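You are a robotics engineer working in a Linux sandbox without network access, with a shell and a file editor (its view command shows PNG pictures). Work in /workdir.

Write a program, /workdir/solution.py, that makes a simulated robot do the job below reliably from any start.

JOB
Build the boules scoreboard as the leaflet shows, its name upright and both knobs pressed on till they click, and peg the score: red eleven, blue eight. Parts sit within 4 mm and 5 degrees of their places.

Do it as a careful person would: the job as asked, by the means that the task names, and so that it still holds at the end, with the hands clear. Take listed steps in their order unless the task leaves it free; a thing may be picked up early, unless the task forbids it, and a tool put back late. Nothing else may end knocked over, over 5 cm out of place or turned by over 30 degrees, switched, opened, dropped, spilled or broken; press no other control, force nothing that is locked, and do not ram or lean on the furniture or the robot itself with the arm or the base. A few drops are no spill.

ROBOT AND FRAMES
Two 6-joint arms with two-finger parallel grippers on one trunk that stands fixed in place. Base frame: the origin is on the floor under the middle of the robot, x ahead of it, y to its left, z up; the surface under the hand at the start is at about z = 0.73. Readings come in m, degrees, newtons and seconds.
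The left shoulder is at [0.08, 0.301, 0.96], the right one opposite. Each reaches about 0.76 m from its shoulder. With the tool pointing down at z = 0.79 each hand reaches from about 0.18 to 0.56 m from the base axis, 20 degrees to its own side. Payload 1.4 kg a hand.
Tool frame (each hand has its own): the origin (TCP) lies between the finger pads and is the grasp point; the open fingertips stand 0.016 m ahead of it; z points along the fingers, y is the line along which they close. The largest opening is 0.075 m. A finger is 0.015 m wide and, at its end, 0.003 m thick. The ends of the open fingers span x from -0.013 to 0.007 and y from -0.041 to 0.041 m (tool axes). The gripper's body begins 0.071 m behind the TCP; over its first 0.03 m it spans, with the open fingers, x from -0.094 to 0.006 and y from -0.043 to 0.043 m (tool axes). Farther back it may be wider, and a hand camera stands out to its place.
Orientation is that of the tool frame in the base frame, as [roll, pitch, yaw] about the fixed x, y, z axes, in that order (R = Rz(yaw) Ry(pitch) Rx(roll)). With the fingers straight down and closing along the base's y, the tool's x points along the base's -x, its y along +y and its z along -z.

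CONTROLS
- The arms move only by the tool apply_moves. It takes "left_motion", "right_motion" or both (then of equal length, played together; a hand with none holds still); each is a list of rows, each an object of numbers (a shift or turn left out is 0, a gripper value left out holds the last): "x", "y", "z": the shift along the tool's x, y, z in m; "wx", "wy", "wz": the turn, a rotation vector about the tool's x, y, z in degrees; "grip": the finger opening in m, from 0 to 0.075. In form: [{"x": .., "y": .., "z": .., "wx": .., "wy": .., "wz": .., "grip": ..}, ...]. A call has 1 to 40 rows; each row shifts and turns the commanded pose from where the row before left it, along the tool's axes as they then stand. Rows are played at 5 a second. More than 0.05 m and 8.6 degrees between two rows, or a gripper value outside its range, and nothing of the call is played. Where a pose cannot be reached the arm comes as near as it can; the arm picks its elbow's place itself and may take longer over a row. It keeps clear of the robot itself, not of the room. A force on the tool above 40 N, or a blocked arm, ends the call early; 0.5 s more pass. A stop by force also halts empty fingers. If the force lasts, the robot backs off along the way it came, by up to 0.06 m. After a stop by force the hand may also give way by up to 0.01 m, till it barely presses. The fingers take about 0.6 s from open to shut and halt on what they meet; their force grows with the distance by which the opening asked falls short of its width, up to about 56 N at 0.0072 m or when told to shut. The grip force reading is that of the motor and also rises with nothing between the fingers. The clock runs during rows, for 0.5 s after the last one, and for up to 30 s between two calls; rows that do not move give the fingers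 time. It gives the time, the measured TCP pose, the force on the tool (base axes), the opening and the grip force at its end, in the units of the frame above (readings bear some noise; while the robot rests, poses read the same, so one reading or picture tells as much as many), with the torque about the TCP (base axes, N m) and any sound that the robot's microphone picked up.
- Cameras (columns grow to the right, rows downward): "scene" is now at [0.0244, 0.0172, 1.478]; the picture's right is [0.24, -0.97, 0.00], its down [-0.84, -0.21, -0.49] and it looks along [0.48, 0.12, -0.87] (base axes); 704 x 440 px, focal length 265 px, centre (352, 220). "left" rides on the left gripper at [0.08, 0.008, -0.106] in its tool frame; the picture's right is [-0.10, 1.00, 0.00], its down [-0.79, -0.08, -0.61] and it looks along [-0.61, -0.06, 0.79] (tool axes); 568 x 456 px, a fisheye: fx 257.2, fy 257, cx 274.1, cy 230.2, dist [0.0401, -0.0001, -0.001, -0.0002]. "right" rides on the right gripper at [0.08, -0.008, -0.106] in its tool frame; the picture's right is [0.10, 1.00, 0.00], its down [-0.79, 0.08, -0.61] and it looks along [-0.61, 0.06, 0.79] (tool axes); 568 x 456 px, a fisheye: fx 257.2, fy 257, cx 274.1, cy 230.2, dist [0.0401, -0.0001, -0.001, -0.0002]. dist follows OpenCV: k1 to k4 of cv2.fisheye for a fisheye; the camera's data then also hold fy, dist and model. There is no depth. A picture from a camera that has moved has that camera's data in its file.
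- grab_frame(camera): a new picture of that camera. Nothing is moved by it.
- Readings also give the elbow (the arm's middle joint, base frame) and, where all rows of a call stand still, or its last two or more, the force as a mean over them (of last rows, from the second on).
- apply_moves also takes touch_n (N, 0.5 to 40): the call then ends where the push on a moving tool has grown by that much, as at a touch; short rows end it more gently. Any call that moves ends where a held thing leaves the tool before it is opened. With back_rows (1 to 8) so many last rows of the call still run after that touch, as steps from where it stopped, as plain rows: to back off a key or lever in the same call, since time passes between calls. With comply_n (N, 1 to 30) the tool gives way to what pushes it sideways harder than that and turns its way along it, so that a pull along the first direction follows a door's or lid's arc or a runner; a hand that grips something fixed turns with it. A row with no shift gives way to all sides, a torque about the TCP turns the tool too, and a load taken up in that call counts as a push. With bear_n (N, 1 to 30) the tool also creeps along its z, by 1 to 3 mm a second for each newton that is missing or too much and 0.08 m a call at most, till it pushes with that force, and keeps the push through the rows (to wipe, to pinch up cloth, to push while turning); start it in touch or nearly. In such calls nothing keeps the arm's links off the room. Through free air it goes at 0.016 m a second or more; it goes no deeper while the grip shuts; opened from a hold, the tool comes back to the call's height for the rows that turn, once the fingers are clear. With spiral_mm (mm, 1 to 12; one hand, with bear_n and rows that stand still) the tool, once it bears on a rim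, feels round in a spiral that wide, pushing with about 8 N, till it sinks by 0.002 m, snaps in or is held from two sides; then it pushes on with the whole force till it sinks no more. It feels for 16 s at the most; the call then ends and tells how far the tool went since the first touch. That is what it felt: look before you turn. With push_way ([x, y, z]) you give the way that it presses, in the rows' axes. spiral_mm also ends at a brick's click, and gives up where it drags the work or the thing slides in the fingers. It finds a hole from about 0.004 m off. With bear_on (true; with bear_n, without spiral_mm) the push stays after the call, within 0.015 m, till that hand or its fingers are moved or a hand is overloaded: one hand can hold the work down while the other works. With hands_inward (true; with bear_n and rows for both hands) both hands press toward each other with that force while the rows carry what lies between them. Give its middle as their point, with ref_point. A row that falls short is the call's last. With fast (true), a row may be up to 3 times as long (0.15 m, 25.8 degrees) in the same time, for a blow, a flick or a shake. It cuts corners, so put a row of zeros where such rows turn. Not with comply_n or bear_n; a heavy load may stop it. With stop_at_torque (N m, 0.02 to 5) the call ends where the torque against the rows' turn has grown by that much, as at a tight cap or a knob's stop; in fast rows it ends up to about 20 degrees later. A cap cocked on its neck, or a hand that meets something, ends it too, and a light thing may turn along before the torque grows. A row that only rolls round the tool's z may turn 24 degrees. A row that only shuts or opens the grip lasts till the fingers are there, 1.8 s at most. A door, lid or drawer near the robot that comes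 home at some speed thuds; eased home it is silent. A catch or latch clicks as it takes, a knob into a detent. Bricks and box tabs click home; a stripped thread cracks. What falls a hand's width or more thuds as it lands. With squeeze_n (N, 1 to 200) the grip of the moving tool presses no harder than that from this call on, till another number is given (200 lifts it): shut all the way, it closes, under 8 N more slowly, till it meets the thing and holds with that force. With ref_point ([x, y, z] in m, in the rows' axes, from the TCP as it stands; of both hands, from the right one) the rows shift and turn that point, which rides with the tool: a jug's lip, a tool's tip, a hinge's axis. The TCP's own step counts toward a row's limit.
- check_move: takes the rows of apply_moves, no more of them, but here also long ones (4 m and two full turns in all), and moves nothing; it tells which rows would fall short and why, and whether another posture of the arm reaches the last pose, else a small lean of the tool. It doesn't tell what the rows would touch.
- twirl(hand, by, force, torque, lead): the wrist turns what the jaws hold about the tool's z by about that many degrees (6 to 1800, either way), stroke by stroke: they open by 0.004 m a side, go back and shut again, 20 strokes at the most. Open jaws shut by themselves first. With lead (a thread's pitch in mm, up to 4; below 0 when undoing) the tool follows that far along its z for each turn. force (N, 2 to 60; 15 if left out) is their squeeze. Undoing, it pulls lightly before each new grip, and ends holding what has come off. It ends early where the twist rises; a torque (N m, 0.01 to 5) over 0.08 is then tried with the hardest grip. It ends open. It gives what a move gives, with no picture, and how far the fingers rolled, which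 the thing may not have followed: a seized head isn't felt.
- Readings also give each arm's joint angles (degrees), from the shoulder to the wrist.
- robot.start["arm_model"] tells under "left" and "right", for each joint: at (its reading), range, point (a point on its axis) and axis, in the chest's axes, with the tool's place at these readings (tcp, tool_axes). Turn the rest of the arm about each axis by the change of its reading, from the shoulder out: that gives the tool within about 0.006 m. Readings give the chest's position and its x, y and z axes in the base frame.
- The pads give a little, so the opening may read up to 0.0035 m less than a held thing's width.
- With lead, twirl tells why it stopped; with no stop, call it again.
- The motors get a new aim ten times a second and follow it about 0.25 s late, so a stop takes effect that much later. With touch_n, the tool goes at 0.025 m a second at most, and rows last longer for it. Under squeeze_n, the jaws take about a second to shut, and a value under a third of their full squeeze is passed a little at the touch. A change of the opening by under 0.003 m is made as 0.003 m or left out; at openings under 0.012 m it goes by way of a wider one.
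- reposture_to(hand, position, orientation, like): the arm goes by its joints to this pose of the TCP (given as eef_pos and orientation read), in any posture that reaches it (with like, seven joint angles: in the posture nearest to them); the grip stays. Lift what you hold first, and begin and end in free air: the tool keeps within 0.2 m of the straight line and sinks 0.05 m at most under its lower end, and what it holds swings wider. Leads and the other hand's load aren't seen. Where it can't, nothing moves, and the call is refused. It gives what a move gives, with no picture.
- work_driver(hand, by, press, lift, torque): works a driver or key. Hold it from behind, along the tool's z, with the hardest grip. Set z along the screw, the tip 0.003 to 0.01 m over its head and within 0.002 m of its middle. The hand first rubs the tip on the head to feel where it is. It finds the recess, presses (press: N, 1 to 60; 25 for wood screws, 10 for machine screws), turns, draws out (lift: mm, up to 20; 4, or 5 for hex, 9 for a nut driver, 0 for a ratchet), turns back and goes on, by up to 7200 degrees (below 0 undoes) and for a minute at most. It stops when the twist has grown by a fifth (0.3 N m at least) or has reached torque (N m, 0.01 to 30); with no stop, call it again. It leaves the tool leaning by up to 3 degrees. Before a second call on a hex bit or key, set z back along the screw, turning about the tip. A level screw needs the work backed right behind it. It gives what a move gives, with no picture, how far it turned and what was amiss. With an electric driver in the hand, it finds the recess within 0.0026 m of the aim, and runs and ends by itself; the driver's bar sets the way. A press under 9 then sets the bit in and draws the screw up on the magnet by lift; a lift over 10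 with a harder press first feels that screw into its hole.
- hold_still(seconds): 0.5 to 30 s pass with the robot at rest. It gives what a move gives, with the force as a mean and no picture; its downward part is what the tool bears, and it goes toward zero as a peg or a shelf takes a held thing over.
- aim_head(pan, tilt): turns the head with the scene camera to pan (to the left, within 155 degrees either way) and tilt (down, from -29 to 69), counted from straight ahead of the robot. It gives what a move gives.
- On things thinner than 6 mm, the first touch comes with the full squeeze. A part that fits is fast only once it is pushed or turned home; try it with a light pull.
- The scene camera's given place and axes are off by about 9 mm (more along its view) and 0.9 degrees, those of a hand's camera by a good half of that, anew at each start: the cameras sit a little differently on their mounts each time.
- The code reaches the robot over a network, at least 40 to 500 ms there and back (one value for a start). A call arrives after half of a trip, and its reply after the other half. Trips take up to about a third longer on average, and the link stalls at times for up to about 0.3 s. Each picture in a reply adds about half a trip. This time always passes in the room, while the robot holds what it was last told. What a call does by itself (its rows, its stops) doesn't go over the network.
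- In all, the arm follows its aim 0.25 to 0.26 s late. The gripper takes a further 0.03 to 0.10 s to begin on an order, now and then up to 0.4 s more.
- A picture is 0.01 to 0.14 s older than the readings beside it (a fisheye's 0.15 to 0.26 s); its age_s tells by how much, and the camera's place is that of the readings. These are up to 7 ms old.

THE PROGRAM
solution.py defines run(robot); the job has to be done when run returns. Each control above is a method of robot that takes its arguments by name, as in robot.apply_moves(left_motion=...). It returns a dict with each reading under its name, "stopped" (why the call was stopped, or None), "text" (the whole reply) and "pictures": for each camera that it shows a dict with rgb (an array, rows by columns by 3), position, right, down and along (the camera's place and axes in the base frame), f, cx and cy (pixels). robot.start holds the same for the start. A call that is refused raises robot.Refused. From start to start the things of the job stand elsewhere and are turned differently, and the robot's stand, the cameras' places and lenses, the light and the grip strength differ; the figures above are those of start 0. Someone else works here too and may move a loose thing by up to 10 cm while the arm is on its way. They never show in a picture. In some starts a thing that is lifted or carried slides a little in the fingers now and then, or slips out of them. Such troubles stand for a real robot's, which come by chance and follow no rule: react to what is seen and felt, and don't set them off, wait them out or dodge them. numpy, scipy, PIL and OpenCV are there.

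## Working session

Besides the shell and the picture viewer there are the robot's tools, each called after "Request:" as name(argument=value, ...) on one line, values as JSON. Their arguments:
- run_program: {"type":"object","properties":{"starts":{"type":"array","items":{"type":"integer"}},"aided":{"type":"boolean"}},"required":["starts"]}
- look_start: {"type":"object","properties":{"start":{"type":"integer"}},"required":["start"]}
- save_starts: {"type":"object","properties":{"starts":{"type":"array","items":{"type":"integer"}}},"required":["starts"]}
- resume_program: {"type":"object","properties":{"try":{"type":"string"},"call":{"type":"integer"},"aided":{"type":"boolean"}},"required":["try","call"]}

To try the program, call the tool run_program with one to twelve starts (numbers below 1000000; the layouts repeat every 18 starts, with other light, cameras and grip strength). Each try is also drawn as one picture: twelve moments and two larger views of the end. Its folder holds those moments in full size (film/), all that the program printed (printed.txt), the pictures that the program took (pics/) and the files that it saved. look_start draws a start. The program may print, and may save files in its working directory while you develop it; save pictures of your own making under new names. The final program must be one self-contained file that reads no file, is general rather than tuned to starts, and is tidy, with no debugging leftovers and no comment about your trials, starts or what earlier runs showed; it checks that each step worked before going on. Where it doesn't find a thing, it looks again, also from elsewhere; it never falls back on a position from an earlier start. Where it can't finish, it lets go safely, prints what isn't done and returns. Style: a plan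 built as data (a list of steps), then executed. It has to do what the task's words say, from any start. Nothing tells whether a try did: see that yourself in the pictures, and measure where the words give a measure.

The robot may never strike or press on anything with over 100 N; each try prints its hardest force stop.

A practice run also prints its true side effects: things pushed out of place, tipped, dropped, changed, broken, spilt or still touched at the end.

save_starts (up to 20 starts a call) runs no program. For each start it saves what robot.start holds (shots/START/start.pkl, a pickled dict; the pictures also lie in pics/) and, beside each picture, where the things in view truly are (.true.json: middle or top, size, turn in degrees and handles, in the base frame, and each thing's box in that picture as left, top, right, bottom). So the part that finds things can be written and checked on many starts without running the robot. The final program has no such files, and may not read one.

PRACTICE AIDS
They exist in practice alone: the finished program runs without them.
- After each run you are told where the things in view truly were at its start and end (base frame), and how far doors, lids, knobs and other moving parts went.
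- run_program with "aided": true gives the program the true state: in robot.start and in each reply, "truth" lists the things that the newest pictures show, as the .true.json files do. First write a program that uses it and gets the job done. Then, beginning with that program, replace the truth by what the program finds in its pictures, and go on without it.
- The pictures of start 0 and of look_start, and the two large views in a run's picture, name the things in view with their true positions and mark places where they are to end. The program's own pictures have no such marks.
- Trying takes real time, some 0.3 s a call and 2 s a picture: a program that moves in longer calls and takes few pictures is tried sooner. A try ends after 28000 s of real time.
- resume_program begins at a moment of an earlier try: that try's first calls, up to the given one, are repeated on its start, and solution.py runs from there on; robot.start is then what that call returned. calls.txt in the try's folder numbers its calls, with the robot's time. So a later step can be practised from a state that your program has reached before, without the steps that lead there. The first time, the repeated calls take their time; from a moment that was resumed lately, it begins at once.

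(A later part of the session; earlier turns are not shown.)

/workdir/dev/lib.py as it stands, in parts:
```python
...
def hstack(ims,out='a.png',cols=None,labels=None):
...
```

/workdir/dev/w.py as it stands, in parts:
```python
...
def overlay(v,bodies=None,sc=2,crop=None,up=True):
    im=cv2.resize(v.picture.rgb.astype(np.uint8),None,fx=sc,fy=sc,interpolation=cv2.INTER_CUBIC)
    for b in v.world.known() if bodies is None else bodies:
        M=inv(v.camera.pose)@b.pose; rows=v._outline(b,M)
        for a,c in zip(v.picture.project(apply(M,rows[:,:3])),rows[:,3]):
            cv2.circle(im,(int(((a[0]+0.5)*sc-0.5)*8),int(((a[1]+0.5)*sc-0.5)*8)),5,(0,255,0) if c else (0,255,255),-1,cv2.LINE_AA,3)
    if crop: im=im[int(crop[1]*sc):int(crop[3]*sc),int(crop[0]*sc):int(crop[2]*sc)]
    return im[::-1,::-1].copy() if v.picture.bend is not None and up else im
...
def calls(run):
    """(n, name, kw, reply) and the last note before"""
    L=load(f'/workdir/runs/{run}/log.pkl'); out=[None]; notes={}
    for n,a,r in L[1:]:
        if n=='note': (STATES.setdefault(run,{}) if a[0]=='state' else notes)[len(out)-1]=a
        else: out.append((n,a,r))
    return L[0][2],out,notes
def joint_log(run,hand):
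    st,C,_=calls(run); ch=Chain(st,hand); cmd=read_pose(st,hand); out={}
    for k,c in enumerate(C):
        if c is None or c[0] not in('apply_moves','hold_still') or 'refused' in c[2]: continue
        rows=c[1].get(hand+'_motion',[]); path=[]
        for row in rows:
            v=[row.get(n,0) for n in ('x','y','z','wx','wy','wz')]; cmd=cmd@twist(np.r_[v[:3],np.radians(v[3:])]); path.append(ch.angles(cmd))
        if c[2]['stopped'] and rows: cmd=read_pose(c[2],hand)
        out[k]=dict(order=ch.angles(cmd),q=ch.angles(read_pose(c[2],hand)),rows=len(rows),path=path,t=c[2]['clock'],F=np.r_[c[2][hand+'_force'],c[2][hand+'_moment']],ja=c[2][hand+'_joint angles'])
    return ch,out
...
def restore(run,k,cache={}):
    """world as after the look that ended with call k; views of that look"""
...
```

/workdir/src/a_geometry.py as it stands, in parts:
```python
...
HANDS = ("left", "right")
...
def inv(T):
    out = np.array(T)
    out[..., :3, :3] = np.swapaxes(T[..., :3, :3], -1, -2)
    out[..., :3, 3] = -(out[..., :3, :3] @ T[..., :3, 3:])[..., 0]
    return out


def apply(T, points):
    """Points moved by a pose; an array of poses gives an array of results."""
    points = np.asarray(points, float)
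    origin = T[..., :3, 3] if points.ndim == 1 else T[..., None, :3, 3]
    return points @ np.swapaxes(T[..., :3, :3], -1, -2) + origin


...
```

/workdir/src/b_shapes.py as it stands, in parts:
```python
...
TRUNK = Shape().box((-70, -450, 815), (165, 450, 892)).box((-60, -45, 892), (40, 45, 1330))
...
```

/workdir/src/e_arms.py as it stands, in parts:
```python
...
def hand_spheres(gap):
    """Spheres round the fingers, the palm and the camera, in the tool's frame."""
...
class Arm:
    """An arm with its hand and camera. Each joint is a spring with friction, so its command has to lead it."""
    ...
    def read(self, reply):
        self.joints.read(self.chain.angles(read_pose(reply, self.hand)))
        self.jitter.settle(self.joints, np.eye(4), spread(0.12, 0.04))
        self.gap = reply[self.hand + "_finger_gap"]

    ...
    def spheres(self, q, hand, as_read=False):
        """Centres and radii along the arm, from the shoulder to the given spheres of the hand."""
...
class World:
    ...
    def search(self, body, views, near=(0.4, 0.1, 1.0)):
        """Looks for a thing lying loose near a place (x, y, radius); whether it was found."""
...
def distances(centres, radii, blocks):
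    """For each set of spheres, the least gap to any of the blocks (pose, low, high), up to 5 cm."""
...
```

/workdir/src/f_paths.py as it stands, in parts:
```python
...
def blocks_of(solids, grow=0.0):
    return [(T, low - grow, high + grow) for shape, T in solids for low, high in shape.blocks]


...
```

Request:
run_program(starts=[18,19,21,22,23,25,26,29,33,35], aided=true)

```text
start 18: the program ran to its end; ended at 3390 s after 1273 calls; force stops 1, the hardest at 47 N; side effects: none; picture: runs/016_start18/film.png
truly, at the start (base frame, m): scoreboard foot middle [0.452, 0.267, 0.745], turned 91.0 degrees; red score post middle [0.372, 0.524, 0.739], turned -99.0 degrees; score peg middle [0.278, 0.112, 0.737], turned -126.0 degrees; blue score post middle [0.426, 0.436, 0.739], turned -96.0 degrees; score peg middle [0.31, -0.054, 0.737], turned -114.0 degrees; slate middle [0.571, 0.006, 0.816], turned -54.0 degrees; chalk stick middle [0.622, -0.064, 0.766], turned -54.0 degrees; jack ball middle [0.654, -0.108, 0.767], turned -54.0 degrees; name bar middle [0.305, 0.24, 0.742], turned -72.0 degrees; ball knob middle [0.431, 0.071, 0.747], turned 139.0 degrees; ball knob middle [0.357, 0.089, 0.747], turned 139.0 degrees; scoreboard leaflet middle [0.672, 0.378, 0.863], turned -86.0 degrees; slate holder middle [0.603, -0.038, 0.743], turned -54.0 degrees
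truly, at the end (base frame, m): scoreboard foot middle [0.35, 0.256, 0.745], turned -61.0 degrees; red score post middle [0.339, 0.321, 0.846], turned -61.0 degrees; score peg middle [0.278, 0.112, 0.737], turned -126.0 degrees; blue score post middle [0.399, 0.213, 0.846], turned -61.0 degrees; score peg middle [0.432, 0.051, 0.737], turned -127.0 degrees; slate middle [0.369, 0.266, 0.836], turned -61.0 degrees; chalk stick middle [0.339, 0.222, 0.767], turned -16.0 degrees; jack ball middle [0.315, 0.266, 0.771], turned -31.0 degrees; name bar middle [0.369, 0.267, 0.933], turned -61.0 degrees; ball knob middle [0.401, 0.21, 0.962], turned 118.0 degrees; ball knob middle [0.337, 0.324, 0.962], turned 163.0 degrees
peg red 11: missed the first peg
peg red 11: too many regrasps
peg red 11: too many regrasps
peg red 11: too many regrasps
peg red 11: too many regrasps
peg red 11: no grip takes the first peg to its place
peg red 11: no grip takes the first peg to its place
peg red 11: no grip takes the first peg to its place
Not done: peg red 11; peg blue 8; look the board over

start 19: the program ran to its end; ended at 2010 s after 701 calls; force stops 0; side effects: none; picture: runs/016_start19/film.png
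truly, at the start (base frame, m): scoreboard foot middle [0.491, 0.198, 0.745], turned 176.0 degrees; red score post middle [0.492, 0.458, 0.739], turned -90.0 degrees; score peg middle [0.33, -0.094, 0.737], turned -55.0 degrees; blue score post middle [0.426, 0.358, 0.739], turned -97.0 degrees; score peg middle [0.403, -0.03, 0.737], turned -103.0 degrees; slate middle [0.489, 0.002, 0.816], turned -71.0 degrees; chalk stick middle [0.517, -0.08, 0.766], turned -71.0 degrees; jack ball middle [0.534, -0.131, 0.767], turned -71.0 degrees; name bar middle [0.316, 0.121, 0.742], turned 101.0 degrees; ball knob middle [0.446, 0.099, 0.747], turned 117.0 degrees; ball knob middle [0.463, -0.2, 0.747], turned 147.0 degrees; slate holder middle [0.506, -0.05, 0.743], turned -71.0 degrees; scoreboard leaflet middle [0.741, 0.152, 0.863], turned -94.0 degrees
truly, at the end (base frame, m): scoreboard foot middle [0.498, 0.275, 0.745], turned -129.0 degrees; red score post middle [0.555, 0.309, 0.846], turned -129.0 degrees; score peg middle [0.541, 0.31, 0.876], turned -120.0 degrees; blue score post middle [0.476, 0.212, 0.846], turned -130.0 degrees; score peg middle [0.472, 0.226, 0.855], turned -131.0 degrees; slate middle [0.515, 0.26, 0.836], turned 51.0 degrees; chalk stick middle [0.463, 0.271, 0.767], turned -59.0 degrees; jack ball middle [0.494, 0.31, 0.771], turned -70.0 degrees; name bar middle [0.516, 0.261, 0.933], turned -130.0 degrees; ball knob middle [0.474, 0.21, 0.962], turned 27.0 degrees; ball knob middle [0.557, 0.311, 0.962], turned -116.0 degrees
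press the right knob on till it clicks: stopped in row 6 (left hand): the held thing left the tool; the commanded pose is now the measured one
press the right knob on till it clicks: the second knob slipped out
stand the chalk in its hole: the chalk isn't where it was
peg red 11: the first peg isn't home
peg blue 8: the second peg isn't home
peg blue 8: the second peg isn't where it was
The board is built and the score is pegged.

start 21: the program ran to its end; ended at 3073 s after 1263 calls; force stops 0; side effects: none; picture: runs/016_start21/film.png
truly, at the start (base frame, m): scoreboard foot middle [0.574, 0.059, 0.745], turned 41.0 degrees; red score post middle [0.461, 0.385, 0.739], turned -86.0 degrees; score peg middle [0.516, -0.09, 0.737], turned -116.0 degrees; blue score post middle [0.523, 0.3, 0.739], turned -92.0 degrees; score peg middle [0.372, -0.087, 0.737], turned -54.0 degrees; slate middle [0.644, -0.141, 0.816], turned -60.0 degrees; chalk stick middle [0.687, -0.217, 0.766], turned -60.0 degrees; jack ball middle [0.713, -0.264, 0.767], turned -60.0 degrees; name bar middle [0.386, 0.153, 0.742], turned -113.0 degrees; ball knob middle [0.521, -0.309, 0.747], turned 171.0 degrees; ball knob middle [0.509, -0.202, 0.747], turned 39.0 degrees
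truly, at the end (base frame, m): scoreboard foot middle [0.48, -0.094, 0.745], turned -90.0 degrees; red score post middle [0.503, -0.032, 0.846], turned -90.0 degrees; score peg middle [0.341, 0.257, 0.737], turned -30.0 degrees; blue score post middle [0.502, -0.156, 0.846], turned -91.0 degrees; score peg middle [0.456, 0.104, 0.737], turned -65.0 degrees; slate middle [0.502, -0.096, 0.836], turned -91.0 degrees; chalk stick middle [0.532, -0.394, 0.736], turned 162.0 degrees; jack ball middle [0.712, -0.264, 0.767], turned -60.0 degrees; name bar middle [0.502, -0.094, 0.933], turned -91.0 degrees; ball knob middle [0.503, -0.029, 0.962], turned -176.0 degrees; ball knob middle [0.502, -0.159, 0.962], turned 34.0 degrees
slide the slate between the posts: the slate won't go in
slide the slate between the posts: the slate won't go in
slide the slate between the posts: the slate won't go in
slide the slate between the posts: the slate won't go in
stand the chalk in its hole: out of reach
stand the chalk in its hole: no grip takes the chalk to its place
stand the chalk in its hole: no grip takes the chalk to its place
stand the chalk in its hole: no grip takes the chalk to its place
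stand the chalk in its hole: no grip takes the chalk to its place
stand the chalk in its hole: no grip takes the chalk to its place
stand the chalk in its hole: no grip takes the chalk to its place
stand the chalk in its hole: no grip takes the chalk to its place
Not done: stand the chalk in its hole; lay the jack on its ring; peg red 11; peg blue 8; look the board over

start 22: the program ran to its end; ended at 1846 s after 655 calls; force stops 0; side effects: none; picture: runs/016_start22/film.png
truly, at the start (base frame, m): scoreboard foot middle [0.422, 0.125, 0.745], turned -103.0 degrees; red score post middle [0.483, 0.415, 0.739], turned -116.0 degrees; score peg middle [0.354, -0.039, 0.737], turned -106.0 degrees; blue score post middle [0.438, 0.293, 0.739], turned -86.0 degrees; score peg middle [0.242, -0.122, 0.737], turned -69.0 degrees; slate middle [0.495, -0.077, 0.816], turned -87.0 degrees; chalk stick middle [0.5, -0.164, 0.766], turned -87.0 degrees; jack ball middle [0.503, -0.217, 0.767], turned -87.0 degrees; name bar middle [0.242, 0.002, 0.742], turned 49.0 degrees; ball knob middle [0.365, -0.235, 0.747], turned 69.0 degrees; ball knob middle [0.206, -0.192, 0.747], turned 73.0 degrees; slate holder middle [0.498, -0.132, 0.743], turned -87.0 degrees; scoreboard leaflet middle [0.671, 0.075, 0.863], turned -87.0 degrees
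truly, at the end (base frame, m): scoreboard foot middle [0.436, 0.23, 0.745], turned -70.0 degrees; red score post middle [0.436, 0.296, 0.846], turned -70.0 degrees; score peg middle [0.426, 0.284, 0.876], turned -73.0 degrees; blue score post middle [0.478, 0.179, 0.846], turned -70.0 degrees; score peg middle [0.466, 0.182, 0.856], turned -68.0 degrees; slate middle [0.458, 0.236, 0.836], turned -70.0 degrees; chalk stick middle [0.421, 0.197, 0.767], turned -55.0 degrees; jack ball middle [0.403, 0.244, 0.771], turned -56.0 degrees; name bar middle [0.457, 0.237, 0.933], turned 110.0 degrees; ball knob middle [0.435, 0.298, 0.962], turned 73.0 degrees; ball knob middle [0.479, 0.176, 0.962], turned -50.0 degrees
press the right knob on till it clicks: out of reach
press the right knob on till it clicks: out of reach
press the right knob on till it clicks: the second knob isn't where it was
press the right knob on till it clicks: out of reach
stand the chalk in its hole: the chalk isn't where it was
The board is built and the score is pegged.

start 23: the program ran to its end; ended at 357 s after 129 calls; force stops 0; side effects: none; picture: runs/016_start23/film.png
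truly, at the start (base frame, m): scoreboard foot middle [0.416, 0.458, 0.745], turned -42.0 degrees; red score post middle [0.125, 0.656, 0.739], turned -71.0 degrees; score peg middle [0.41, 0.17, 0.737], turned -16.0 degrees; blue score post middle [0.201, 0.553, 0.739], turned -54.0 degrees; score peg middle [0.418, 0.098, 0.737], turned -10.0 degrees; slate middle [0.559, 0.304, 0.816], turned -45.0 degrees; chalk stick middle [0.62, 0.242, 0.766], turned -45.0 degrees; jack ball middle [0.658, 0.204, 0.767], turned -45.0 degrees; name bar middle [0.348, 0.295, 0.742], turned -66.0 degrees; ball knob middle [0.456, 0.226, 0.747], turned 141.0 degrees; ball knob middle [0.656, 0.482, 0.747], turned -155.0 degrees; slate holder middle [0.598, 0.265, 0.743], turned -45.0 degrees; scoreboard leaflet middle [0.458, 0.701, 0.863], turned -46.0 degrees
truly, at the end (base frame, m): scoreboard foot middle [0.343, 0.367, 0.745], turned -12.0 degrees; red score post middle [0.287, 0.402, 0.846], turned -12.0 degrees; score peg middle [0.41, 0.17, 0.737], turned -16.0 degrees; blue score post middle [0.201, 0.553, 0.739], turned -54.0 degrees; score peg middle [0.418, 0.098, 0.737], turned -10.0 degrees; slate middle [0.559, 0.304, 0.816], turned -45.0 degrees; chalk stick middle [0.62, 0.242, 0.766], turned -45.0 degrees; jack ball middle [0.658, 0.204, 0.767], turned -45.0 degrees; name bar middle [0.517, 0.143, 0.742], turned -93.0 degrees; ball knob middle [0.456, 0.226, 0.747], turned 141.0 degrees; ball knob middle [0.656, 0.482, 0.747], turned -155.0 degrees; scoreboard leaflet middle [0.458, 0.701, 0.863], turned -46.0 degrees; slate holder middle [0.598, 0.265, 0.743], turned -45.0 degrees
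stand the red post on the left: out of reach
stand the red post on the left: no clear way
stand the red post on the left: no clear way
stand the red post on the left: no clear way
stand the red post on the left: no clear way
stand the red post on the left: no clear way
stand the red post on the left: no clear way
stand the red post on the left: no clear way
while letting go: no clear way
while letting go: no clear way
while letting go: no clear way
Not done: stand the red post on the left; stand the blue post on the right; slide the slate between the posts; put the name bar on, upright; press the left knob on till it clicks; press the right knob on till it clicks; stand the chalk in its hole; lay the jack on its ring; peg red 11; peg blue 8; look the board over

start 25: the program ran to its end; ended at 2344 s after 843 calls; force stops 0; side effects: none; picture: runs/016_start25/film.png
truly, at the start (base frame, m): scoreboard foot middle [0.534, 0.159, 0.745], turned -64.0 degrees; red score post middle [0.455, 0.409, 0.739], turned -88.0 degrees; score peg middle [0.448, -0.032, 0.737], turned -99.0 degrees; blue score post middle [0.535, 0.328, 0.739], turned -86.0 degrees; score peg middle [0.439, -0.075, 0.737], turned -70.0 degrees; slate middle [0.672, -0.098, 0.816], turned -114.0 degrees; chalk stick middle [0.637, -0.177, 0.766], turned -114.0 degrees; jack ball middle [0.615, -0.227, 0.767], turned -114.0 degrees; name bar middle [0.368, 0.112, 0.742], turned -78.0 degrees; ball knob middle [0.432, -0.209, 0.747], turned -107.0 degrees; ball knob middle [0.481, -0.201, 0.747], turned -7.0 degrees; slate holder middle [0.65, -0.148, 0.743], turned -114.0 degrees
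truly, at the end (base frame, m): scoreboard foot middle [0.473, 0.14, 0.745], turned -81.0 degrees; red score post middle [0.485, 0.204, 0.846], turned -80.0 degrees; score peg middle [0.493, 0.087, 0.855], turned -79.0 degrees; blue score post middle [0.505, 0.082, 0.846], turned -81.0 degrees; score peg middle [0.473, 0.196, 0.876], turned -65.0 degrees; slate middle [0.495, 0.143, 0.836], turned -80.0 degrees; chalk stick middle [0.452, 0.11, 0.767], turned -81.0 degrees; jack ball middle [0.443, 0.16, 0.771], turned -110.0 degrees; name bar middle [0.495, 0.144, 0.933], turned -80.0 degrees; ball knob middle [0.484, 0.207, 0.962], turned -146.0 degrees; ball knob middle [0.506, 0.079, 0.962], turned 75.0 degrees
slide the slate between the posts: the slate won't go in
peg red 11: the first peg isn't home
The board is built and the score is pegged.

start 26: the program ran to its end; ended at 1665 s after 569 calls; force stops 0; side effects: none; picture: runs/016_start26/film.png
truly, at the start (base frame, m): scoreboard foot middle [0.442, 0.182, 0.745], turned 75.0 degrees; red score post middle [0.389, 0.49, 0.739], turned -85.0 degrees; score peg middle [0.333, 0.03, 0.737], turned -92.0 degrees; blue score post middle [0.402, 0.397, 0.739], turned -91.0 degrees; score peg middle [0.205, -0.065, 0.737], turned -58.0 degrees; slate middle [0.547, -0.043, 0.816], turned -116.0 degrees; chalk stick middle [0.509, -0.121, 0.766], turned -116.0 degrees; jack ball middle [0.485, -0.17, 0.767], turned -116.0 degrees; name bar middle [0.272, 0.131, 0.742], turned -90.0 degrees; ball knob middle [0.214, 0.191, 0.747], turned 154.0 degrees; ball knob middle [0.372, -0.199, 0.747], turned 115.0 degrees; slate holder middle [0.523, -0.093, 0.743], turned -116.0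 degrees; scoreboard leaflet middle [0.645, 0.26, 0.863], turned -92.0 degrees
truly, at the end (base frame, m): scoreboard foot middle [0.385, -0.017, 0.745], turned -140.0 degrees; red score post middle [0.447, 0.006, 0.846], turned -140.0 degrees; score peg middle [0.434, 0.01, 0.876], turned -136.0 degrees; blue score post middle [0.352, -0.074, 0.846], turned -140.0 degrees; score peg middle [0.205, -0.065, 0.737], turned -58.0 degrees; slate middle [0.399, -0.034, 0.836], turned -140.0 degrees; chalk stick middle [0.35, -0.013, 0.767], turned 86.0 degrees; jack ball middle [0.387, 0.019, 0.771], turned -162.0 degrees; name bar middle [0.399, -0.034, 0.933], turned -140.0 degrees; ball knob middle [0.35, -0.076, 0.962], turned -163.0 degrees; ball knob middle [0.449, 0.008, 0.962], turned 150.0 degrees
press the right knob on till it clicks: out of reach
peg red 11: the first peg isn't home
peg red 11: the first peg isn't home
peg blue 8: no grip takes the second peg to its place
peg blue 8: no grip takes the second peg to its place
peg blue 8: no grip takes the second peg to its place
peg blue 8: no grip takes the second peg to its place
peg blue 8: no grip takes the second peg to its place
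peg blue 8: no grip takes the second peg to its place
peg blue 8: no grip takes the second peg to its place
peg blue 8: no grip takes the second peg to its place
Not done: peg blue 8; look the board over

start 29: the program ran to its end; ended at 3424 s after 1167 calls; force stops 2, the hardest at 40 N; side effects: score red knob is still touched; picture: runs/016_start29/film.png
truly, at the start (base frame, m): scoreboard foot middle [0.537, 0.209, 0.745], turned -111.0 degrees; red score post middle [0.44, 0.488, 0.739], turned -99.0 degrees; score peg middle [0.357, 0.066, 0.737], turned -121.0 degrees; blue score post middle [0.444, 0.389, 0.739], turned -84.0 degrees; score peg middle [0.387, -0.111, 0.737], turned -61.0 degrees; slate middle [0.557, -0.043, 0.816], turned -101.0 degrees; chalk stick middle [0.539, -0.128, 0.766], turned -101.0 degrees; jack ball middle [0.528, -0.181, 0.767], turned -101.0 degrees; name bar middle [0.408, 0.067, 0.742], turned 91.0 degrees; ball knob middle [0.691, 0.012, 0.747], turned -165.0 degrees; ball knob middle [0.386, 0.216, 0.747], turned 154.0 degrees; slate holder middle [0.546, -0.097, 0.743], turned -101.0 degrees; scoreboard leaflet middle [0.778, 0.291, 0.863], turned -92.0 degrees
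truly, at the end (base frame, m): scoreboard foot middle [0.477, 0.304, 0.745], turned -120.0 degrees; red score post middle [0.527, 0.347, 0.846], turned -120.0 degrees; score peg middle [0.357, 0.066, 0.737], turned -121.0 degrees; blue score post middle [0.464, 0.24, 0.846], turned -120.0 degrees; score peg middle [0.387, -0.111, 0.737], turned -61.0 degrees; slate middle [0.495, 0.293, 0.836], turned -120.0 degrees; chalk stick middle [0.54, -0.128, 0.766], turned -102.0 degrees; jack ball middle [0.529, -0.181, 0.767], turned -102.0 degrees; name bar middle [0.495, 0.293, 0.933], turned -121.0 degrees; ball knob middle [0.456, 0.227, 0.966], turned 38.0 degrees; ball knob middle [0.529, 0.349, 0.962], turned 146.0 degrees; scoreboard leaflet middle [0.778, 0.291, 0.863], turned -92.0 degrees; slate holder middle [0.547, -0.097, 0.743], turned -102.0 degrees
lay the foot ready: missed the foot
slide the slate between the posts: the slate won't go in
press the left knob on till it clicks: out of reach
press the left knob on till it clicks: no grip moves the first knob
press the left knob on till it clicks: no grip moves the first knob
press the left knob on till it clicks: out of reach
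press the right knob on till it clicks: the second knob isn't home
press the right knob on till it clicks: the second knob isn't where it was
press the right knob on till it clicks: missed the second knob
press the right knob on till it clicks: the second knob isn't home
press the right knob on till it clicks: the second knob isn't home
press the right knob on till it clicks: the second knob won't go in
press the right knob on till it clicks: the second knob won't go in
press the right knob on till it clicks: stopped in row 7 (left hand): the force on the tool passed its limit at 40 N (the readings are from after the stop); the commanded pose is now the measured one
while letting go: no grip moves the second knob
while letting go: no grip moves the second knob
while letting go: no grip moves the second knob
Not done: press the right knob on till it clicks; stand the chalk in its hole; lay the jack on its ring; peg red 11; peg blue 8; look the board over

start 33: the program ran to its end; ended at 1291 s after 472 calls; force stops 0; side effects: score chalk is still touched; picture: runs/016_start33/film.png
truly, at the start (base frame, m): scoreboard foot middle [0.453, 0.135, 0.745], turned -95.0 degrees; red score post middle [0.439, 0.42, 0.739], turned -64.0 degrees; score peg middle [0.354, -0.128, 0.737], turned -80.0 degrees; blue score post middle [0.391, 0.292, 0.739], turned -90.0 degrees; score peg middle [0.255, -0.092, 0.737], turned -61.0 degrees; slate middle [0.493, -0.148, 0.816], turned -99.0 degrees; chalk stick middle [0.479, -0.234, 0.766], turned -99.0 degrees; jack ball middle [0.471, -0.287, 0.767], turned -99.0 degrees; name bar middle [0.29, 0.079, 0.742], turned 134.0 degrees; ball knob middle [0.474, -0.01, 0.747], turned 4.0 degrees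; ball knob middle [0.405, -0.086, 0.747], turned 15.0 degrees; slate holder middle [0.485, -0.202, 0.743], turned -99.0 degrees
truly, at the end (base frame, m): scoreboard foot middle [0.456, 0.155, 0.745], turned -149.0 degrees; red score post middle [0.521, 0.168, 0.846], turned -149.0 degrees; blue score post middle [0.415, 0.104, 0.846], turned -149.0 degrees; slate middle [0.469, 0.137, 0.836], turned -148.0 degrees; chalk stick middle [0.435, 0.161, 0.807], turned -104.0 degrees; jack ball middle [0.471, -0.287, 0.767], turned -99.0 degrees; name bar middle [0.467, 0.136, 0.933], turned -149.0 degrees; ball knob middle [0.412, 0.102, 0.962], turned 8.0 degrees; ball knob middle [0.523, 0.17, 0.962], turned 73.0 degrees; scoreboard leaflet middle [0.698, 0.25, 0.863], turned -79.0 degrees; slate holder middle [0.484, -0.202, 0.743], turned -99.0 degrees
press the right knob on till it clicks: the second knob isn't where it was
stand the chalk in its hole: the chalk isn't where it was
stand the chalk in its hole: the chalk won't go in
stand the chalk in its hole: no grip moves the chalk
stand the chalk in its hole: no grip moves the chalk
stand the chalk in its hole: no grip moves the chalk
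stand the chalk in its hole: no grip moves the chalk
stand the chalk in its hole: no grip moves the chalk
stand the chalk in its hole: no grip moves the chalk
while letting go: no grip moves the chalk
while letting go: no grip moves the chalk
while letting go: no grip moves the chalk
Not done: stand the chalk in its hole; lay the jack on its ring; peg red 11; peg blue 8; look the board over

start 35: the program ran to its end; ended at 1699 s after 606 calls; force stops 0; side effects: none; picture: runs/016_start35/film.png
truly, at the start (base frame, m): scoreboard foot middle [0.494, 0.115, 0.745], turned 101.0 degrees; red score post middle [0.402, 0.391, 0.739], turned -71.0 degrees; score peg middle [0.323, -0.134, 0.737], turned -117.0 degrees; blue score post middle [0.414, 0.286, 0.739], turned -94.0 degrees; score peg middle [0.251, -0.202, 0.737], turned -118.0 degrees; slate middle [0.482, -0.173, 0.816], turned -99.0 degrees; chalk stick middle [0.468, -0.259, 0.766], turned -99.0 degrees; jack ball middle [0.459, -0.313, 0.767], turned -99.0 degrees; name bar middle [0.376, 0.008, 0.742], turned -83.0 degrees; ball knob middle [0.581, -0.154, 0.747], turned -10.0 degrees; ball knob middle [0.253, -0.035, 0.747], turned -105.0 degrees; slate holder middle [0.473, -0.228, 0.743], turned -99.0 degrees
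truly, at the end (base frame, m): scoreboard foot middle [0.431, 0.013, 0.745], turned -140.0 degrees; red score post middle [0.492, 0.036, 0.846], turned -140.0 degrees; score peg middle [0.396, -0.031, 0.855], turned -137.0 degrees; blue score post middle [0.398, -0.044, 0.846], turned -140.0 degrees; score peg middle [0.48, 0.04, 0.876], turned -140.0 degrees; slate middle [0.445, -0.004, 0.836], turned -140.0 degrees; chalk stick middle [0.394, 0.017, 0.767], turned -125.0 degrees; jack ball middle [0.433, 0.049, 0.771], turned 56.0 degrees; name bar middle [0.445, -0.004, 0.933], turned -141.0 degrees; ball knob middle [0.495, 0.038, 0.962], turned 71.0 degrees; ball knob middle [0.395, -0.046, 0.962], turned -140.0 degrees
put the name bar on, upright: stopped in row 8 (right hand): the held thing left the tool; the commanded pose is now the measured one
put the name bar on, upright: the name bar slipped out
stand the chalk in its hole: the chalk isn't where it was
peg red 11: the first peg isn't home
The board is built and the score is pegged.
```

```bash
cd /workdir; sort -k2 -n /tmp/mem.txt | tail -1; for s in 22 26 29 21 23; do echo == $s; grep -n -B3 -A1 "! play\|! glide\|! settle" runs/016_start$s/trace.txt | grep -v "joints allow" | sed -E 's/^[0-9]+[-:] *([0-9]+) +[0-9]+ +[0-9]+ +/\1 /; / look /s/ [a-z]{4} [0-9!/]+//g' | cut -c1-170 | head -12; done; cd dev; python - <<'E'
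from w import *
for s in (22,26,29,21,23):
    st,C,N=calls('016_start%d'%s)
    for k,c in enumerate(C):
        if c and 'out of reach' in c[2].get('text',''):
            h=[h for h in HANDS if h+'_motion' in c[1]][0]; t=c[2]['text']; i=t.index('out of reach')
            print(s,k,h,len(c[1][h+'_motion']),np.round(c[2][h+'_joint angles']),t[max(0,i-80):i+200].replace('\n',' '))
E
```

```text
18:31:46 1594
== 22
327 fingers 46.0 -> 46.4 force 0
331 look left
332 REPLY None ["left hand out of reach, approached as far as the arm can: row 6 (row 6: the arm would meet the robot's body; short by 0.006 m and 1.0 degrees)"]
332 ! play Trouble('out of reach')
332 ! settle Trouble('out of reach')
332 ! take Trouble('out of reach')
--
333 fingers 46.0 -> 46.4 force 0
336 look left
337 REPLY None ["left hand out of reach, approached as far as the arm can: row 7 (row 7: the arm would meet the robot's body; short by 0.015 m and 2.0 degrees)"]
337 ! play Trouble('out of reach')
337 ! settle Trouble('out of reach')
== 26
298 look right
299 settle 1 miss [ 0.6 -0.2  0.1] deg 0.12 trim [ 0.2 -0.2  0.1 -0.   0.2  0.1]
300 REPLY None ["right hand out of reach, approached as far as the arm can: row 3 (row 3: the arm would meet the robot's body; short by 0.007 m and 0.0 degrees)"]
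300 ! play Trouble('out of reach')
300 ! glide Trouble('out of reach')
300 ! take Trouble('out of reach')
== 29
646 settle 1 miss [ 0.4 -1.1  0.7] deg 0.52 trim [ 0.3  1.4 -2.4  1.3  0.4 -0.1]
647 REPLY None ['stops so far: 1, the hardest at 40 N']
649 look left,right first knob off [ 0.21  0.06 20.09] rot [3.8  4.74 0.3 ]
649 ! settle Trouble('out of reach')
649 ! insert Trouble('out of reach')
--
656 REPLY None ['stops so far: 1, the hardest at 40 N']
657 REPLY None ['stops so far: 1, the hardest at 40 N']
659 look left,right first knob off [ 9.15 -2.6   2.29] rot [3.31 1.16 0.87]
659 ! settle Trouble('out of reach')
659 ! insert Trouble('out of reach')
--
== 21
1235 observe left   
1240 search second peg False 
1240 look left,right chalk off [ 11.11 -12.33  25.58] rot [-29.25 -21.39   0.56]
1240 ! settle Trouble('out of reach')
1240 ! insert Trouble('out of reach')
== 23
123 relax tip [-2.8 -1.3  0.7] rot [-0.1  0.4 -0.3]
123 release left
124 fingers 61.6 -> 61.4 force 0
124 ! glide Trouble('out of reach')
124 ! release Trouble('out of reach')
22 332 left 19 [ 64.  62.   0.  57.  58.  63. -70.] .3, 0.0, 57.0, 57.6, 62.6, -70.4] left_elbow: [0.1711, 0.0719, 1.083] left hand out of reach, approached as far as the arm can: row 6 (row 6: the arm would meet the robot's body; short by 0.006 m and 1.0 degrees) right_eef_pos: [0.1101, -0.4914, 0.9867] right_orientation: [-179.7
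22 337 left 21 [ 61.  62.   0.  66.  49.  54. -71.] .0, 0.0, 65.8, 48.8, 53.5, -70.8] left_elbow: [0.182, 0.0781, 1.0839] left hand out of reach, approached as far as the arm can: row 7 (row 7: the arm would meet the robot's body; short by 0.015 m and 2.0 degrees) right_eef_pos: [0.1101, -0.4912, 0.9865] right_orientation: [-179.7
22 353 left 17 [ 64.  58.   0.  62.  58.  63. -70.] .5, 0.0, 61.8, 58.4, 63.0, -69.8] left_elbow: [0.167, 0.0789, 1.0981] left hand out of reach, approached as far as the arm can: row 17 (row 17: the arm would meet the robot's body; short by 0.007 m and 2.0 degrees) right_eef_pos: [0.1097, -0.4898, 0.9863] right_orientation: [-179
26 300 right 4 [ 62.  65.   0.  61.  46.  39. -88.] .0, 0.0, 61.4, 46.0, 38.8, -87.8] right_elbow: [0.18, -0.07, 1.0721] right hand out of reach, approached as far as the arm can: row 3 (row 3: the arm would meet the robot's body; short by 0.007 m and 0.0 degrees) right joints allow a turn about the tool's z of: [70.0, 0.0] chest 
```

```bash
cd /workdir/dev && cat > u10.py <<'E'
from w import *
def near(ch,q,gap):
    class A: pass
    a=A(); a.chain=ch; a.joints=A(); a.joints.q=a.q=np.zeros(6); a.joints.values=np.zeros(3)
    sp=hand_spheres(gap); c,r=Arm.spheres(a,q,sp,True)
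    d=distances(c[8:,None],r[8:,None],blocks_of([(TRUNK,np.eye(4))])); k=d.argmin()
    return '%.0f@%s(z%.2f)'%(d[k]*1e3,(sp[k-5]*1e3).round().astype(int).tolist() if k>=5 else 'arm%d'%k,c[8+k,2]),d[k]
for run in [d[14:] for d in sorted(glob.glob('/workdir/runs/01[0-6]_*'))]:
    if not os.path.exists('/workdir/runs/%s/log.pkl'%run): continue
    st,C,N=calls(run)
    for h in HANDS:
        ch,J=joint_log(run,h); best=[]; 
        for k,j in J.items():
            if not j['rows']: continue
            t=C[k][2]['text']; gap=C[k][2][h+'_finger_gap']
            if 'out of reach' in t:
                import re
                m=re.search(r'row (\d+): ([^)]*)',t[t.index('out of reach'):]); r=int(m.group(1))
                print(run,k,h,'read',near(ch,j['q'],gap)[0],'cmd',[near(ch,p,gap)[0] for p in j['path'][max(r-2,0):r]],m.group(2)[:60]); break
            best.append(min((near(ch,p,gap)[::-1] for p in j['path'][-2:]))+(k,))
        if best and min(best)[0]<0.02: print('   ok',run,h,min(best)[1:])
E
python u10.py
```

```text
011_start6 196 right read 50@arm0(z1.15) cmd ['50@arm0(z1.16)'] the arm can't take that pose from this posture; short by 0.0
   ok 011_start9 right ('12@[-73, 23, -85, 25](z0.86)', 296)
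   ok 013_start16 left ('20@[86, -7, -117, 21](z0.80)', 541)
   ok 013_start2 right ('18@[-73, 23, -85, 25](z0.91)', 138)
   ok 013_start9 right ('14@[-73, 23, -85, 25](z0.86)', 257)
   ok 016_start18 left ('0@[86, 7, -117, 21](z0.91)', 146)
   ok 016_start18 right ('9@[86, 7, -117, 21](z0.79)', 524)
   ok 016_start19 left ('15@[86, -7, -117, 21](z0.88)', 341)
016_start22 332 left read 23@[-73, -23, -85, 25](z0.88) cmd ['18@[-73, -23, -85, 25](z0.88)', '10@[-73, -23, -85, 25](z0.86)'] the arm would meet the robot's body; short by 0.006 m and 1.
   ok 016_start26 left ('18@[86, -7, -117, 21](z0.89)', 311)
016_start26 300 right read 21@[-73, 23, -85, 25](z0.87) cmd ['16@[-73, 23, -85, 25](z0.86)', '11@[-73, 23, -85, 25](z0.86)'] the arm would meet the robot's body; short by 0.007 m and 0.
   ok 016_start29 left ('14@[86, -7, -117, 21](z0.91)', 62)
   ok 016_start33 left ('1@[86, -7, -117, 21](z0.84)', 172)
   ok 016_start33 right ('3@[-44, 0, -125, 38](z0.93)', 109)
   ok 016_start35 right ('17@[-73, 23, -85, 25](z0.85)', 556)
```

```bash
cd /workdir && W=150 dev/tr 016_start23 84 129 | head -60; cd dev; python - <<'E'
from w import *
ch,J=joint_log('016_start23','left')
for k in sorted(J):
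    if k>108 and k<126 and J[k]['rows']: print(k,J[k]['q'].round())
st,C,N=calls('016_start23'); k=max(k for k in N if N[k][0]=='look' and k<124); print(k,N[k][2]['q'])
E
```

```text
84 gl [2.7 2 5.3] deg 0.4 
85 gl [2.3 2.1 5] deg 0.4 
86 gl [1.8 1.9 4.9] deg 0.5 
87 gl [1.8 1.5 4.8] deg 0.4 
88 fingers 0.0 -> 45.6 force 55
89 gl [-4.4 -2.6 -9.3] deg 0.7 
90 gl [-4 -2.9 -4.6] deg 0.8 
92 look left 
92 insert red post short 0 strength 18
94 observe right   
97 look left,right red post off [1.78 1.25 38.56] rot [1.07 -0.92 0.01]
98 se1 [-0.1 -0.1 1.4] deg 0.20
101 look left,right red post off [-0.33 0.16 28.53] rot [0.09 -0.23 0.19]
103 se2 [-0.1 0.5 -0.7] deg 0.17
104 gl [0.1 -1.2 1.2] deg 0.6 tip [-0.1 -0.8 17.2] rot [0.2 0.3 -0.5]
104 enter red post short 0 strength 18
105 stir 1.5N r2 tip [-1 -3.4 14.7] rot [-0.7 0.2 -0]
106 gl [-0.6 -1.5 2.2] deg 0.8 tip [-0.9 -2.1 10.2] rot [-0.4 0.5 -0.5]
107 gl [1 3.4 11.3] deg 2.3 tip [-0.1 6.9 8.6] rot [2.2 0.4 -0.4]
108 gl [1.1 3.2 10.9] deg 2.6 tip [0 7.1 8.3] rot [2.5 0.4 -0.4]
109 stir 2.2N r1 tip [-0.9 -0.5 8.8] rot [0.4 0.1 -0.3]
110 stir 3.0N r1 tip [-1.3 -2.2 8] rot [-0.3 0.4 -0.5]
113 search foot False 
113 look left,right red post off [-2.05 -10.49 9.57] rot [-7.87 1.23 0.09]
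114 stir 3.8N r1 tip [-3.1 -3.9 6.1] rot [-1 0.6 -0.5]
115 gl [-1.4 2.2 8.4] deg 2.5 tip [-3.1 5.2 5.8] rot [2.2 1 -0.8]
116 stir 2.2N r1 tip [-2.6 -0.3 5.6] rot [0.2 0.8 -0.3]
117 stir 3.0N r1 tip [-2.2 -2.6 4.6] rot [-0.5 0.5 -0.7]
120 search foot False 
120 look left,right red post off [-2.36 -10.33 5.44] rot [-7.19 0.58 -0.42]
121 stir 3.8N r1 tip [-2.9 -3.5 1.3] rot [-1.2 -0.1 -0]
122 stir 2.5N r0 tip [-2.3 -1.1 0.6] rot [-0.2 0.3 -0.1]
123 relax tip [-2.8 -1.3 0.7] rot [-0.1 0.4 -0.3]
123 release left
124 fingers 61.6 -> 61.4 force 0
124 ! glide Trouble('out of reach')
124 ! release Trouble('out of reach')
124 ! insert Trouble('out of reach')
124 ! bring Trouble('out of reach')
124 ! place Trouble('out of reach')
124 place red post
124 bring red post
124 take red post right grip [3 -4 91] z[0 0.98 -0.17]
124 ! take NoWay('no clear way')
124 ! bring NoWay('no clear way')
124 ! place NoWay('no clear way')
124 place red post
124 bring red post
124 take red post left grip [3 -2 78] z[0 0.57 -0.82]
125 fingers 62.0 -> 61.4 force 0
125 ! take NoWay('no clear way')
125 ! bring NoWay('no clear way')
125 ! place NoWay('no clear way')
125 place red post
125 bring red post
125 take red post left grip [3 -3 143] z[0 0.34 -0.94]
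126 fingers 62.0 -> 61.4 force 0
126 ! take NoWay('no clear way')
126 ! bring NoWay('no clear way')
126 ! place NoWay('no clear way')
109 [  7.   5. 150.  19. 151.  79.]
110 [  7.   4. 150.  19. 150.  79.]
114 [ 11.   9. 151.  18. 158.  85.]
115 [ 12.  12. 151.  16. 161.  85.]
116 [ 11.  11. 151.  18. 159.  86.]
117 [ 11.  10. 151.  17. 158.  85.]
121 [ 14.  17. 150.  20. 164.  95.]
122 [ 14.  18. 149.  21. 165.  96.]
123 [ 14.  18. 149.  21. 165.  95.]
124 [ 14.  18. 149.  20. 165.  95.]
125 [ 14.  18. 149.  20. 165.  95.]
120 {'left': array([ 10.6352,  10.2487, 151.1458,  16.6855, 156.0464,  87.5639]), 'right': array([-79.6243, -15.8275, 115.5279,  70.2596,  89.8822,   0.5681])}
```

```bash
cd /workdir && grep -n "insert slate\|! insert\|take slate\|release" runs/016_start21/trace.txt | awk '{$2="";print}' | sed -E 's/ +[0-9]+ +[0-9]+ / /' | cut -c1-90 | head -0; grep "insert slate\|take slate\|! insert" runs/016_start21/trace.txt | awk '{$2=$3="";print}' | cut -c1-100; n=$(grep "insert slate" runs/016_start21/trace.txt | head -1 | awk '{print $1}'); W=130 dev/tr 016_start21 $n $((n+62))
```

```text
220   take slate left grip [ 27. 0. 154.] z[-0.94 0. -0.34]
241   insert slate short 0 strength 17
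456   ! insert Trouble("the slate won't go in")
458   insert slate short 0 strength 18
651   ! insert Trouble("the slate won't go in")
653   insert slate short 0 strength 17
841   ! insert Trouble("the slate won't go in")
843   insert slate short 0 strength 16
1044   ! insert Trouble("the slate won't go in")
1046   insert slate short 20 strength 16
1240   ! insert Trouble('out of reach')
241 look left slate off [49.95 140.84 9.63] rot [-0.62 1.26 28.78]
241 insert slate short 0 strength 17
242 observe right   
246 look left,right slate off [-0.68 -3.38 180.53] rot [-0.76 -0.94 0.14]
249 se3 [-0.3 -0.1 1.1] deg 0.22
252 look left,right slate off [-0.33 0.08 177.07] rot [0.34 -0.1 0]
254 se2 [0.4 -0.1 1] deg 0.26
255 gl [0.3 -1.6 -3.2] deg 0.2 tip [1.5 -0.1 159.8] rot [-0.1 0 -0.1]
255 enter slate short 0 strength 17
256 gl [1.3 -0.7 -3.9] deg 0.5 tip [0 0.1 145.2] rot [-0.4 0.3 0]
257 gl [1.4 -1 -2] deg 0.2 tip [0.9 1 123.2] rot [-0.2 0 -0]
258 gl [1.4 -0.6 -3.6] deg 0.4 tip [0.2 0.5 99.6] rot [-0.3 0.1 0]
259 gl [0.5 -1.1 -3] deg 0.1 tip [1 0.3 76.6] rot [-0.1 0 -0]
260 gl [1.3 -0.4 2.6] deg 0.2 tip [0.5 1.7 59.2] rot [0.2 0 -0]
261 gl [0.1 -1.1 1.4] deg 0.3 tip [1.9 0.3 40.7] rot [0.1 -0.3 0.1]
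262 gl [1.1 0.1 1.3] deg 0.4 tip [0.5 1.9 22.1] rot [0.3 -0.2 0.3]
263 gl [-0.6 -1.7 7.4] deg 1.0 tip [3.9 0.8 9.9] rot [0.6 -0.8 -0.4]
264 gl [0.3 -1.3 11.8] deg 1.2 tip [4.3 1.5 9.3] rot [0.5 -1.1 -0.1]
265 stir 1.5N r1 tip [1.3 1.4 8.2] rot [0.1 -0.1 0.3]
266 gl [1.2 -2 11.3] deg 0.9 tip [4.1 2.5 8.6] rot [0.5 -0.8 0]
267 stir 1.5N r1 tip [2.2 0.8 8.8] rot [0 -0.1 0.4]
268 stir 2.0N r1 tip [1.8 -0.5 7.7] rot [0.1 -0.3 0.1]
271 look left,right slate off [2.63 0.38 7.77] rot [-0.15 0.1 1.67]
272 stir 2.5N r1 tip [2.6 0.8 8.9] rot [0.1 -0.1 0.3]
272 withdraw slate short 0 strength 17
273 gl [0.6 -1.9 -9.6] deg 0.3 tip [1.7 1 11.2] rot [0.1 0.1 0.3]
274 stir -1.0N r1 tip [3.4 0.7 13.2] rot [0 -0.5 0.2]
275 gl [0.5 0.3 -8.1] deg 0.5 tip [-1 0.6 17] rot [0 0.2 0.5]
276 stir -1.0N r1 tip [4 0.9 19.5] rot [0.1 -0.6 0.1]
277 gl [0.5 0 -7.6] deg 0.4 tip [-0.6 0.4 23.8] rot [0 0.2 0.3]
278 gl [0.7 0.2 -6.4] deg 0.3 tip [-0.8 0.3 29.3] rot [-0.1 0.2 0.2]
279 gl [0.7 0.6 -5.4] deg 0.3 tip [-0.9 0.9 35.8] rot [0 0.1 0.2]
280 gl [0.1 -0.4 -7.6] deg 0.3 tip [-0.2 -0.3 40.1] rot [-0.1 0.2 0.1]
281 gl [1.2 0.2 -6.7] deg 0.5 tip [-1.2 0.6 45.2] rot [-0.2 0.3 0.2]
282 gl [0.3 0.2 -6.4] deg 0.2 tip [-0.8 0.1 50.7] rot [0 0.2 0.1]
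283 gl [0.3 0.6 -8.3] deg 0.3 tip [-1.1 -0.2 54.4] rot [-0.2 0.2 0.1]
284 stir -1.0N r1 tip [3.3 0.1 58] rot [0.4 -0.6 -0.4]
285 gl [-0.2 0.4 -5.2] deg 0.1 tip [-0.4 0 64.7] rot [0 0 0.1]
286 gl [0 0.1 -7.3] deg 0.1 tip [-0.1 0.1 69.5] rot [0.1 0 0]
287 gl [0.5 -0.1 -4] deg 0.2 tip [0.2 0.2 77.5] rot [-0.2 -0.1 0.1]
288 gl [-0.2 -0.6 -4] deg 0.2 tip [0.3 -0.2 85.4] rot [0 0.1 -0.1]
289 gl [0.2 0.2 -4.6] deg 0.2 tip [-0.6 -0.2 92.8] rot [-0.1 0.1 0]
290 gl [0 0.5 -5.9] deg 0.3 tip [-0.9 -0.7 98.9] rot [-0.3 0.1 0.1]
291 gl [-0.6 -0.2 -5.7] deg 0.3 tip [0.1 -1.2 105.1] rot [-0.2 0.1 0.2]
292 gl [0.5 0.3 -5.1] deg 0.3 tip [-0.2 0.3 112.1] rot [-0.1 -0.1 0.2]
293 gl [-0.9 -0.3 -1.5] deg 0.2 tip [0.1 -0.4 122.5] rot [0.2 0.1 -0.1]
294 gl [0.1 0.3 -2.3] deg 0.1 tip [-0.2 0.2 132.2] rot [0 0 0]
295 gl [-0.5 -0.6 -2] deg 0.3 tip [1.1 -0.8 142.2] rot [-0.1 -0.2 0.1]
296 gl [0.2 0.6 -2.2] deg 0.2 tip [-0.3 0.5 152.1] rot [0.1 -0.1 0.1]
297 gl [-0.6 -0.6 -0.9] deg 0.4 tip [1.5 0.2 163.3] rot [0.3 -0.3 0.1]
298 gl [-0.2 0.6 -2] deg 0.2 tip [-0.3 -0.2 173.4] rot [0 -0.1 0.2]
298 observe right   
302 look left,right slate off [-0.51 -0.9 173.67] rot [0.48 -0.74 -1.21]
303 se1 [-0.4 0.7 1.8] deg 0.32
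```

```bash
cd /workdir/dev && python - <<'E'
from w import *
w,V=restore('016_start21',271)
ims=[]
p=apply(w.things['slate'].pose,[0,0,0.15])
for v in V:
    ims.append(cv2.resize(overlay(v,sc=1,bodies=[]),None,fx=1.2,fy=1.2))
hstack(ims,cols=2)
T=w.arms[0].tool.pose; F=w.things['foot'].pose
print('tool in foot',(inv(F)@T)[:3].round(3)); print('slate',(inv(F)@w.things['slate'].pose)[:3].round(3))
sp=hand_spheres(w.arms[0].gap); c=apply(T,sp[:,:3])
for n in ('red post','blue post'):
    d=distances(c[:,None],sp[:,3:],blocks_of([(w.things[n].shape,w.things[n].pose)])); k=np.argsort(d)[:3]; print(n,(d[k]*1e3).round(1),(sp[k]*1e3).round().tolist())
E
```

```text
tool in foot [[-0.358  0.009  0.934 -0.02 ]
 [ 0.009  1.    -0.007  0.022]
 [-0.934  0.006 -0.358  0.19 ]]
slate [[-1.    -0.008 -0.004  0.003]
 [ 0.008 -1.    -0.005  0.022]
 [-0.004 -0.005  1.     0.035]]
red post [-1.6 -1.3 -1. ] [[-3.0, -14.0, -45.0, 11.0], [3.0, -8.0, -15.0, 5.0], [3.0, 8.0, -15.0, 5.0]]
blue post [45.7 45.9 47.5] [[-4.0, 5.0, 12.0, 2.0], [-4.0, -5.0, 12.0, 2.0], [1.0, 5.0, 12.0, 2.0]]
```

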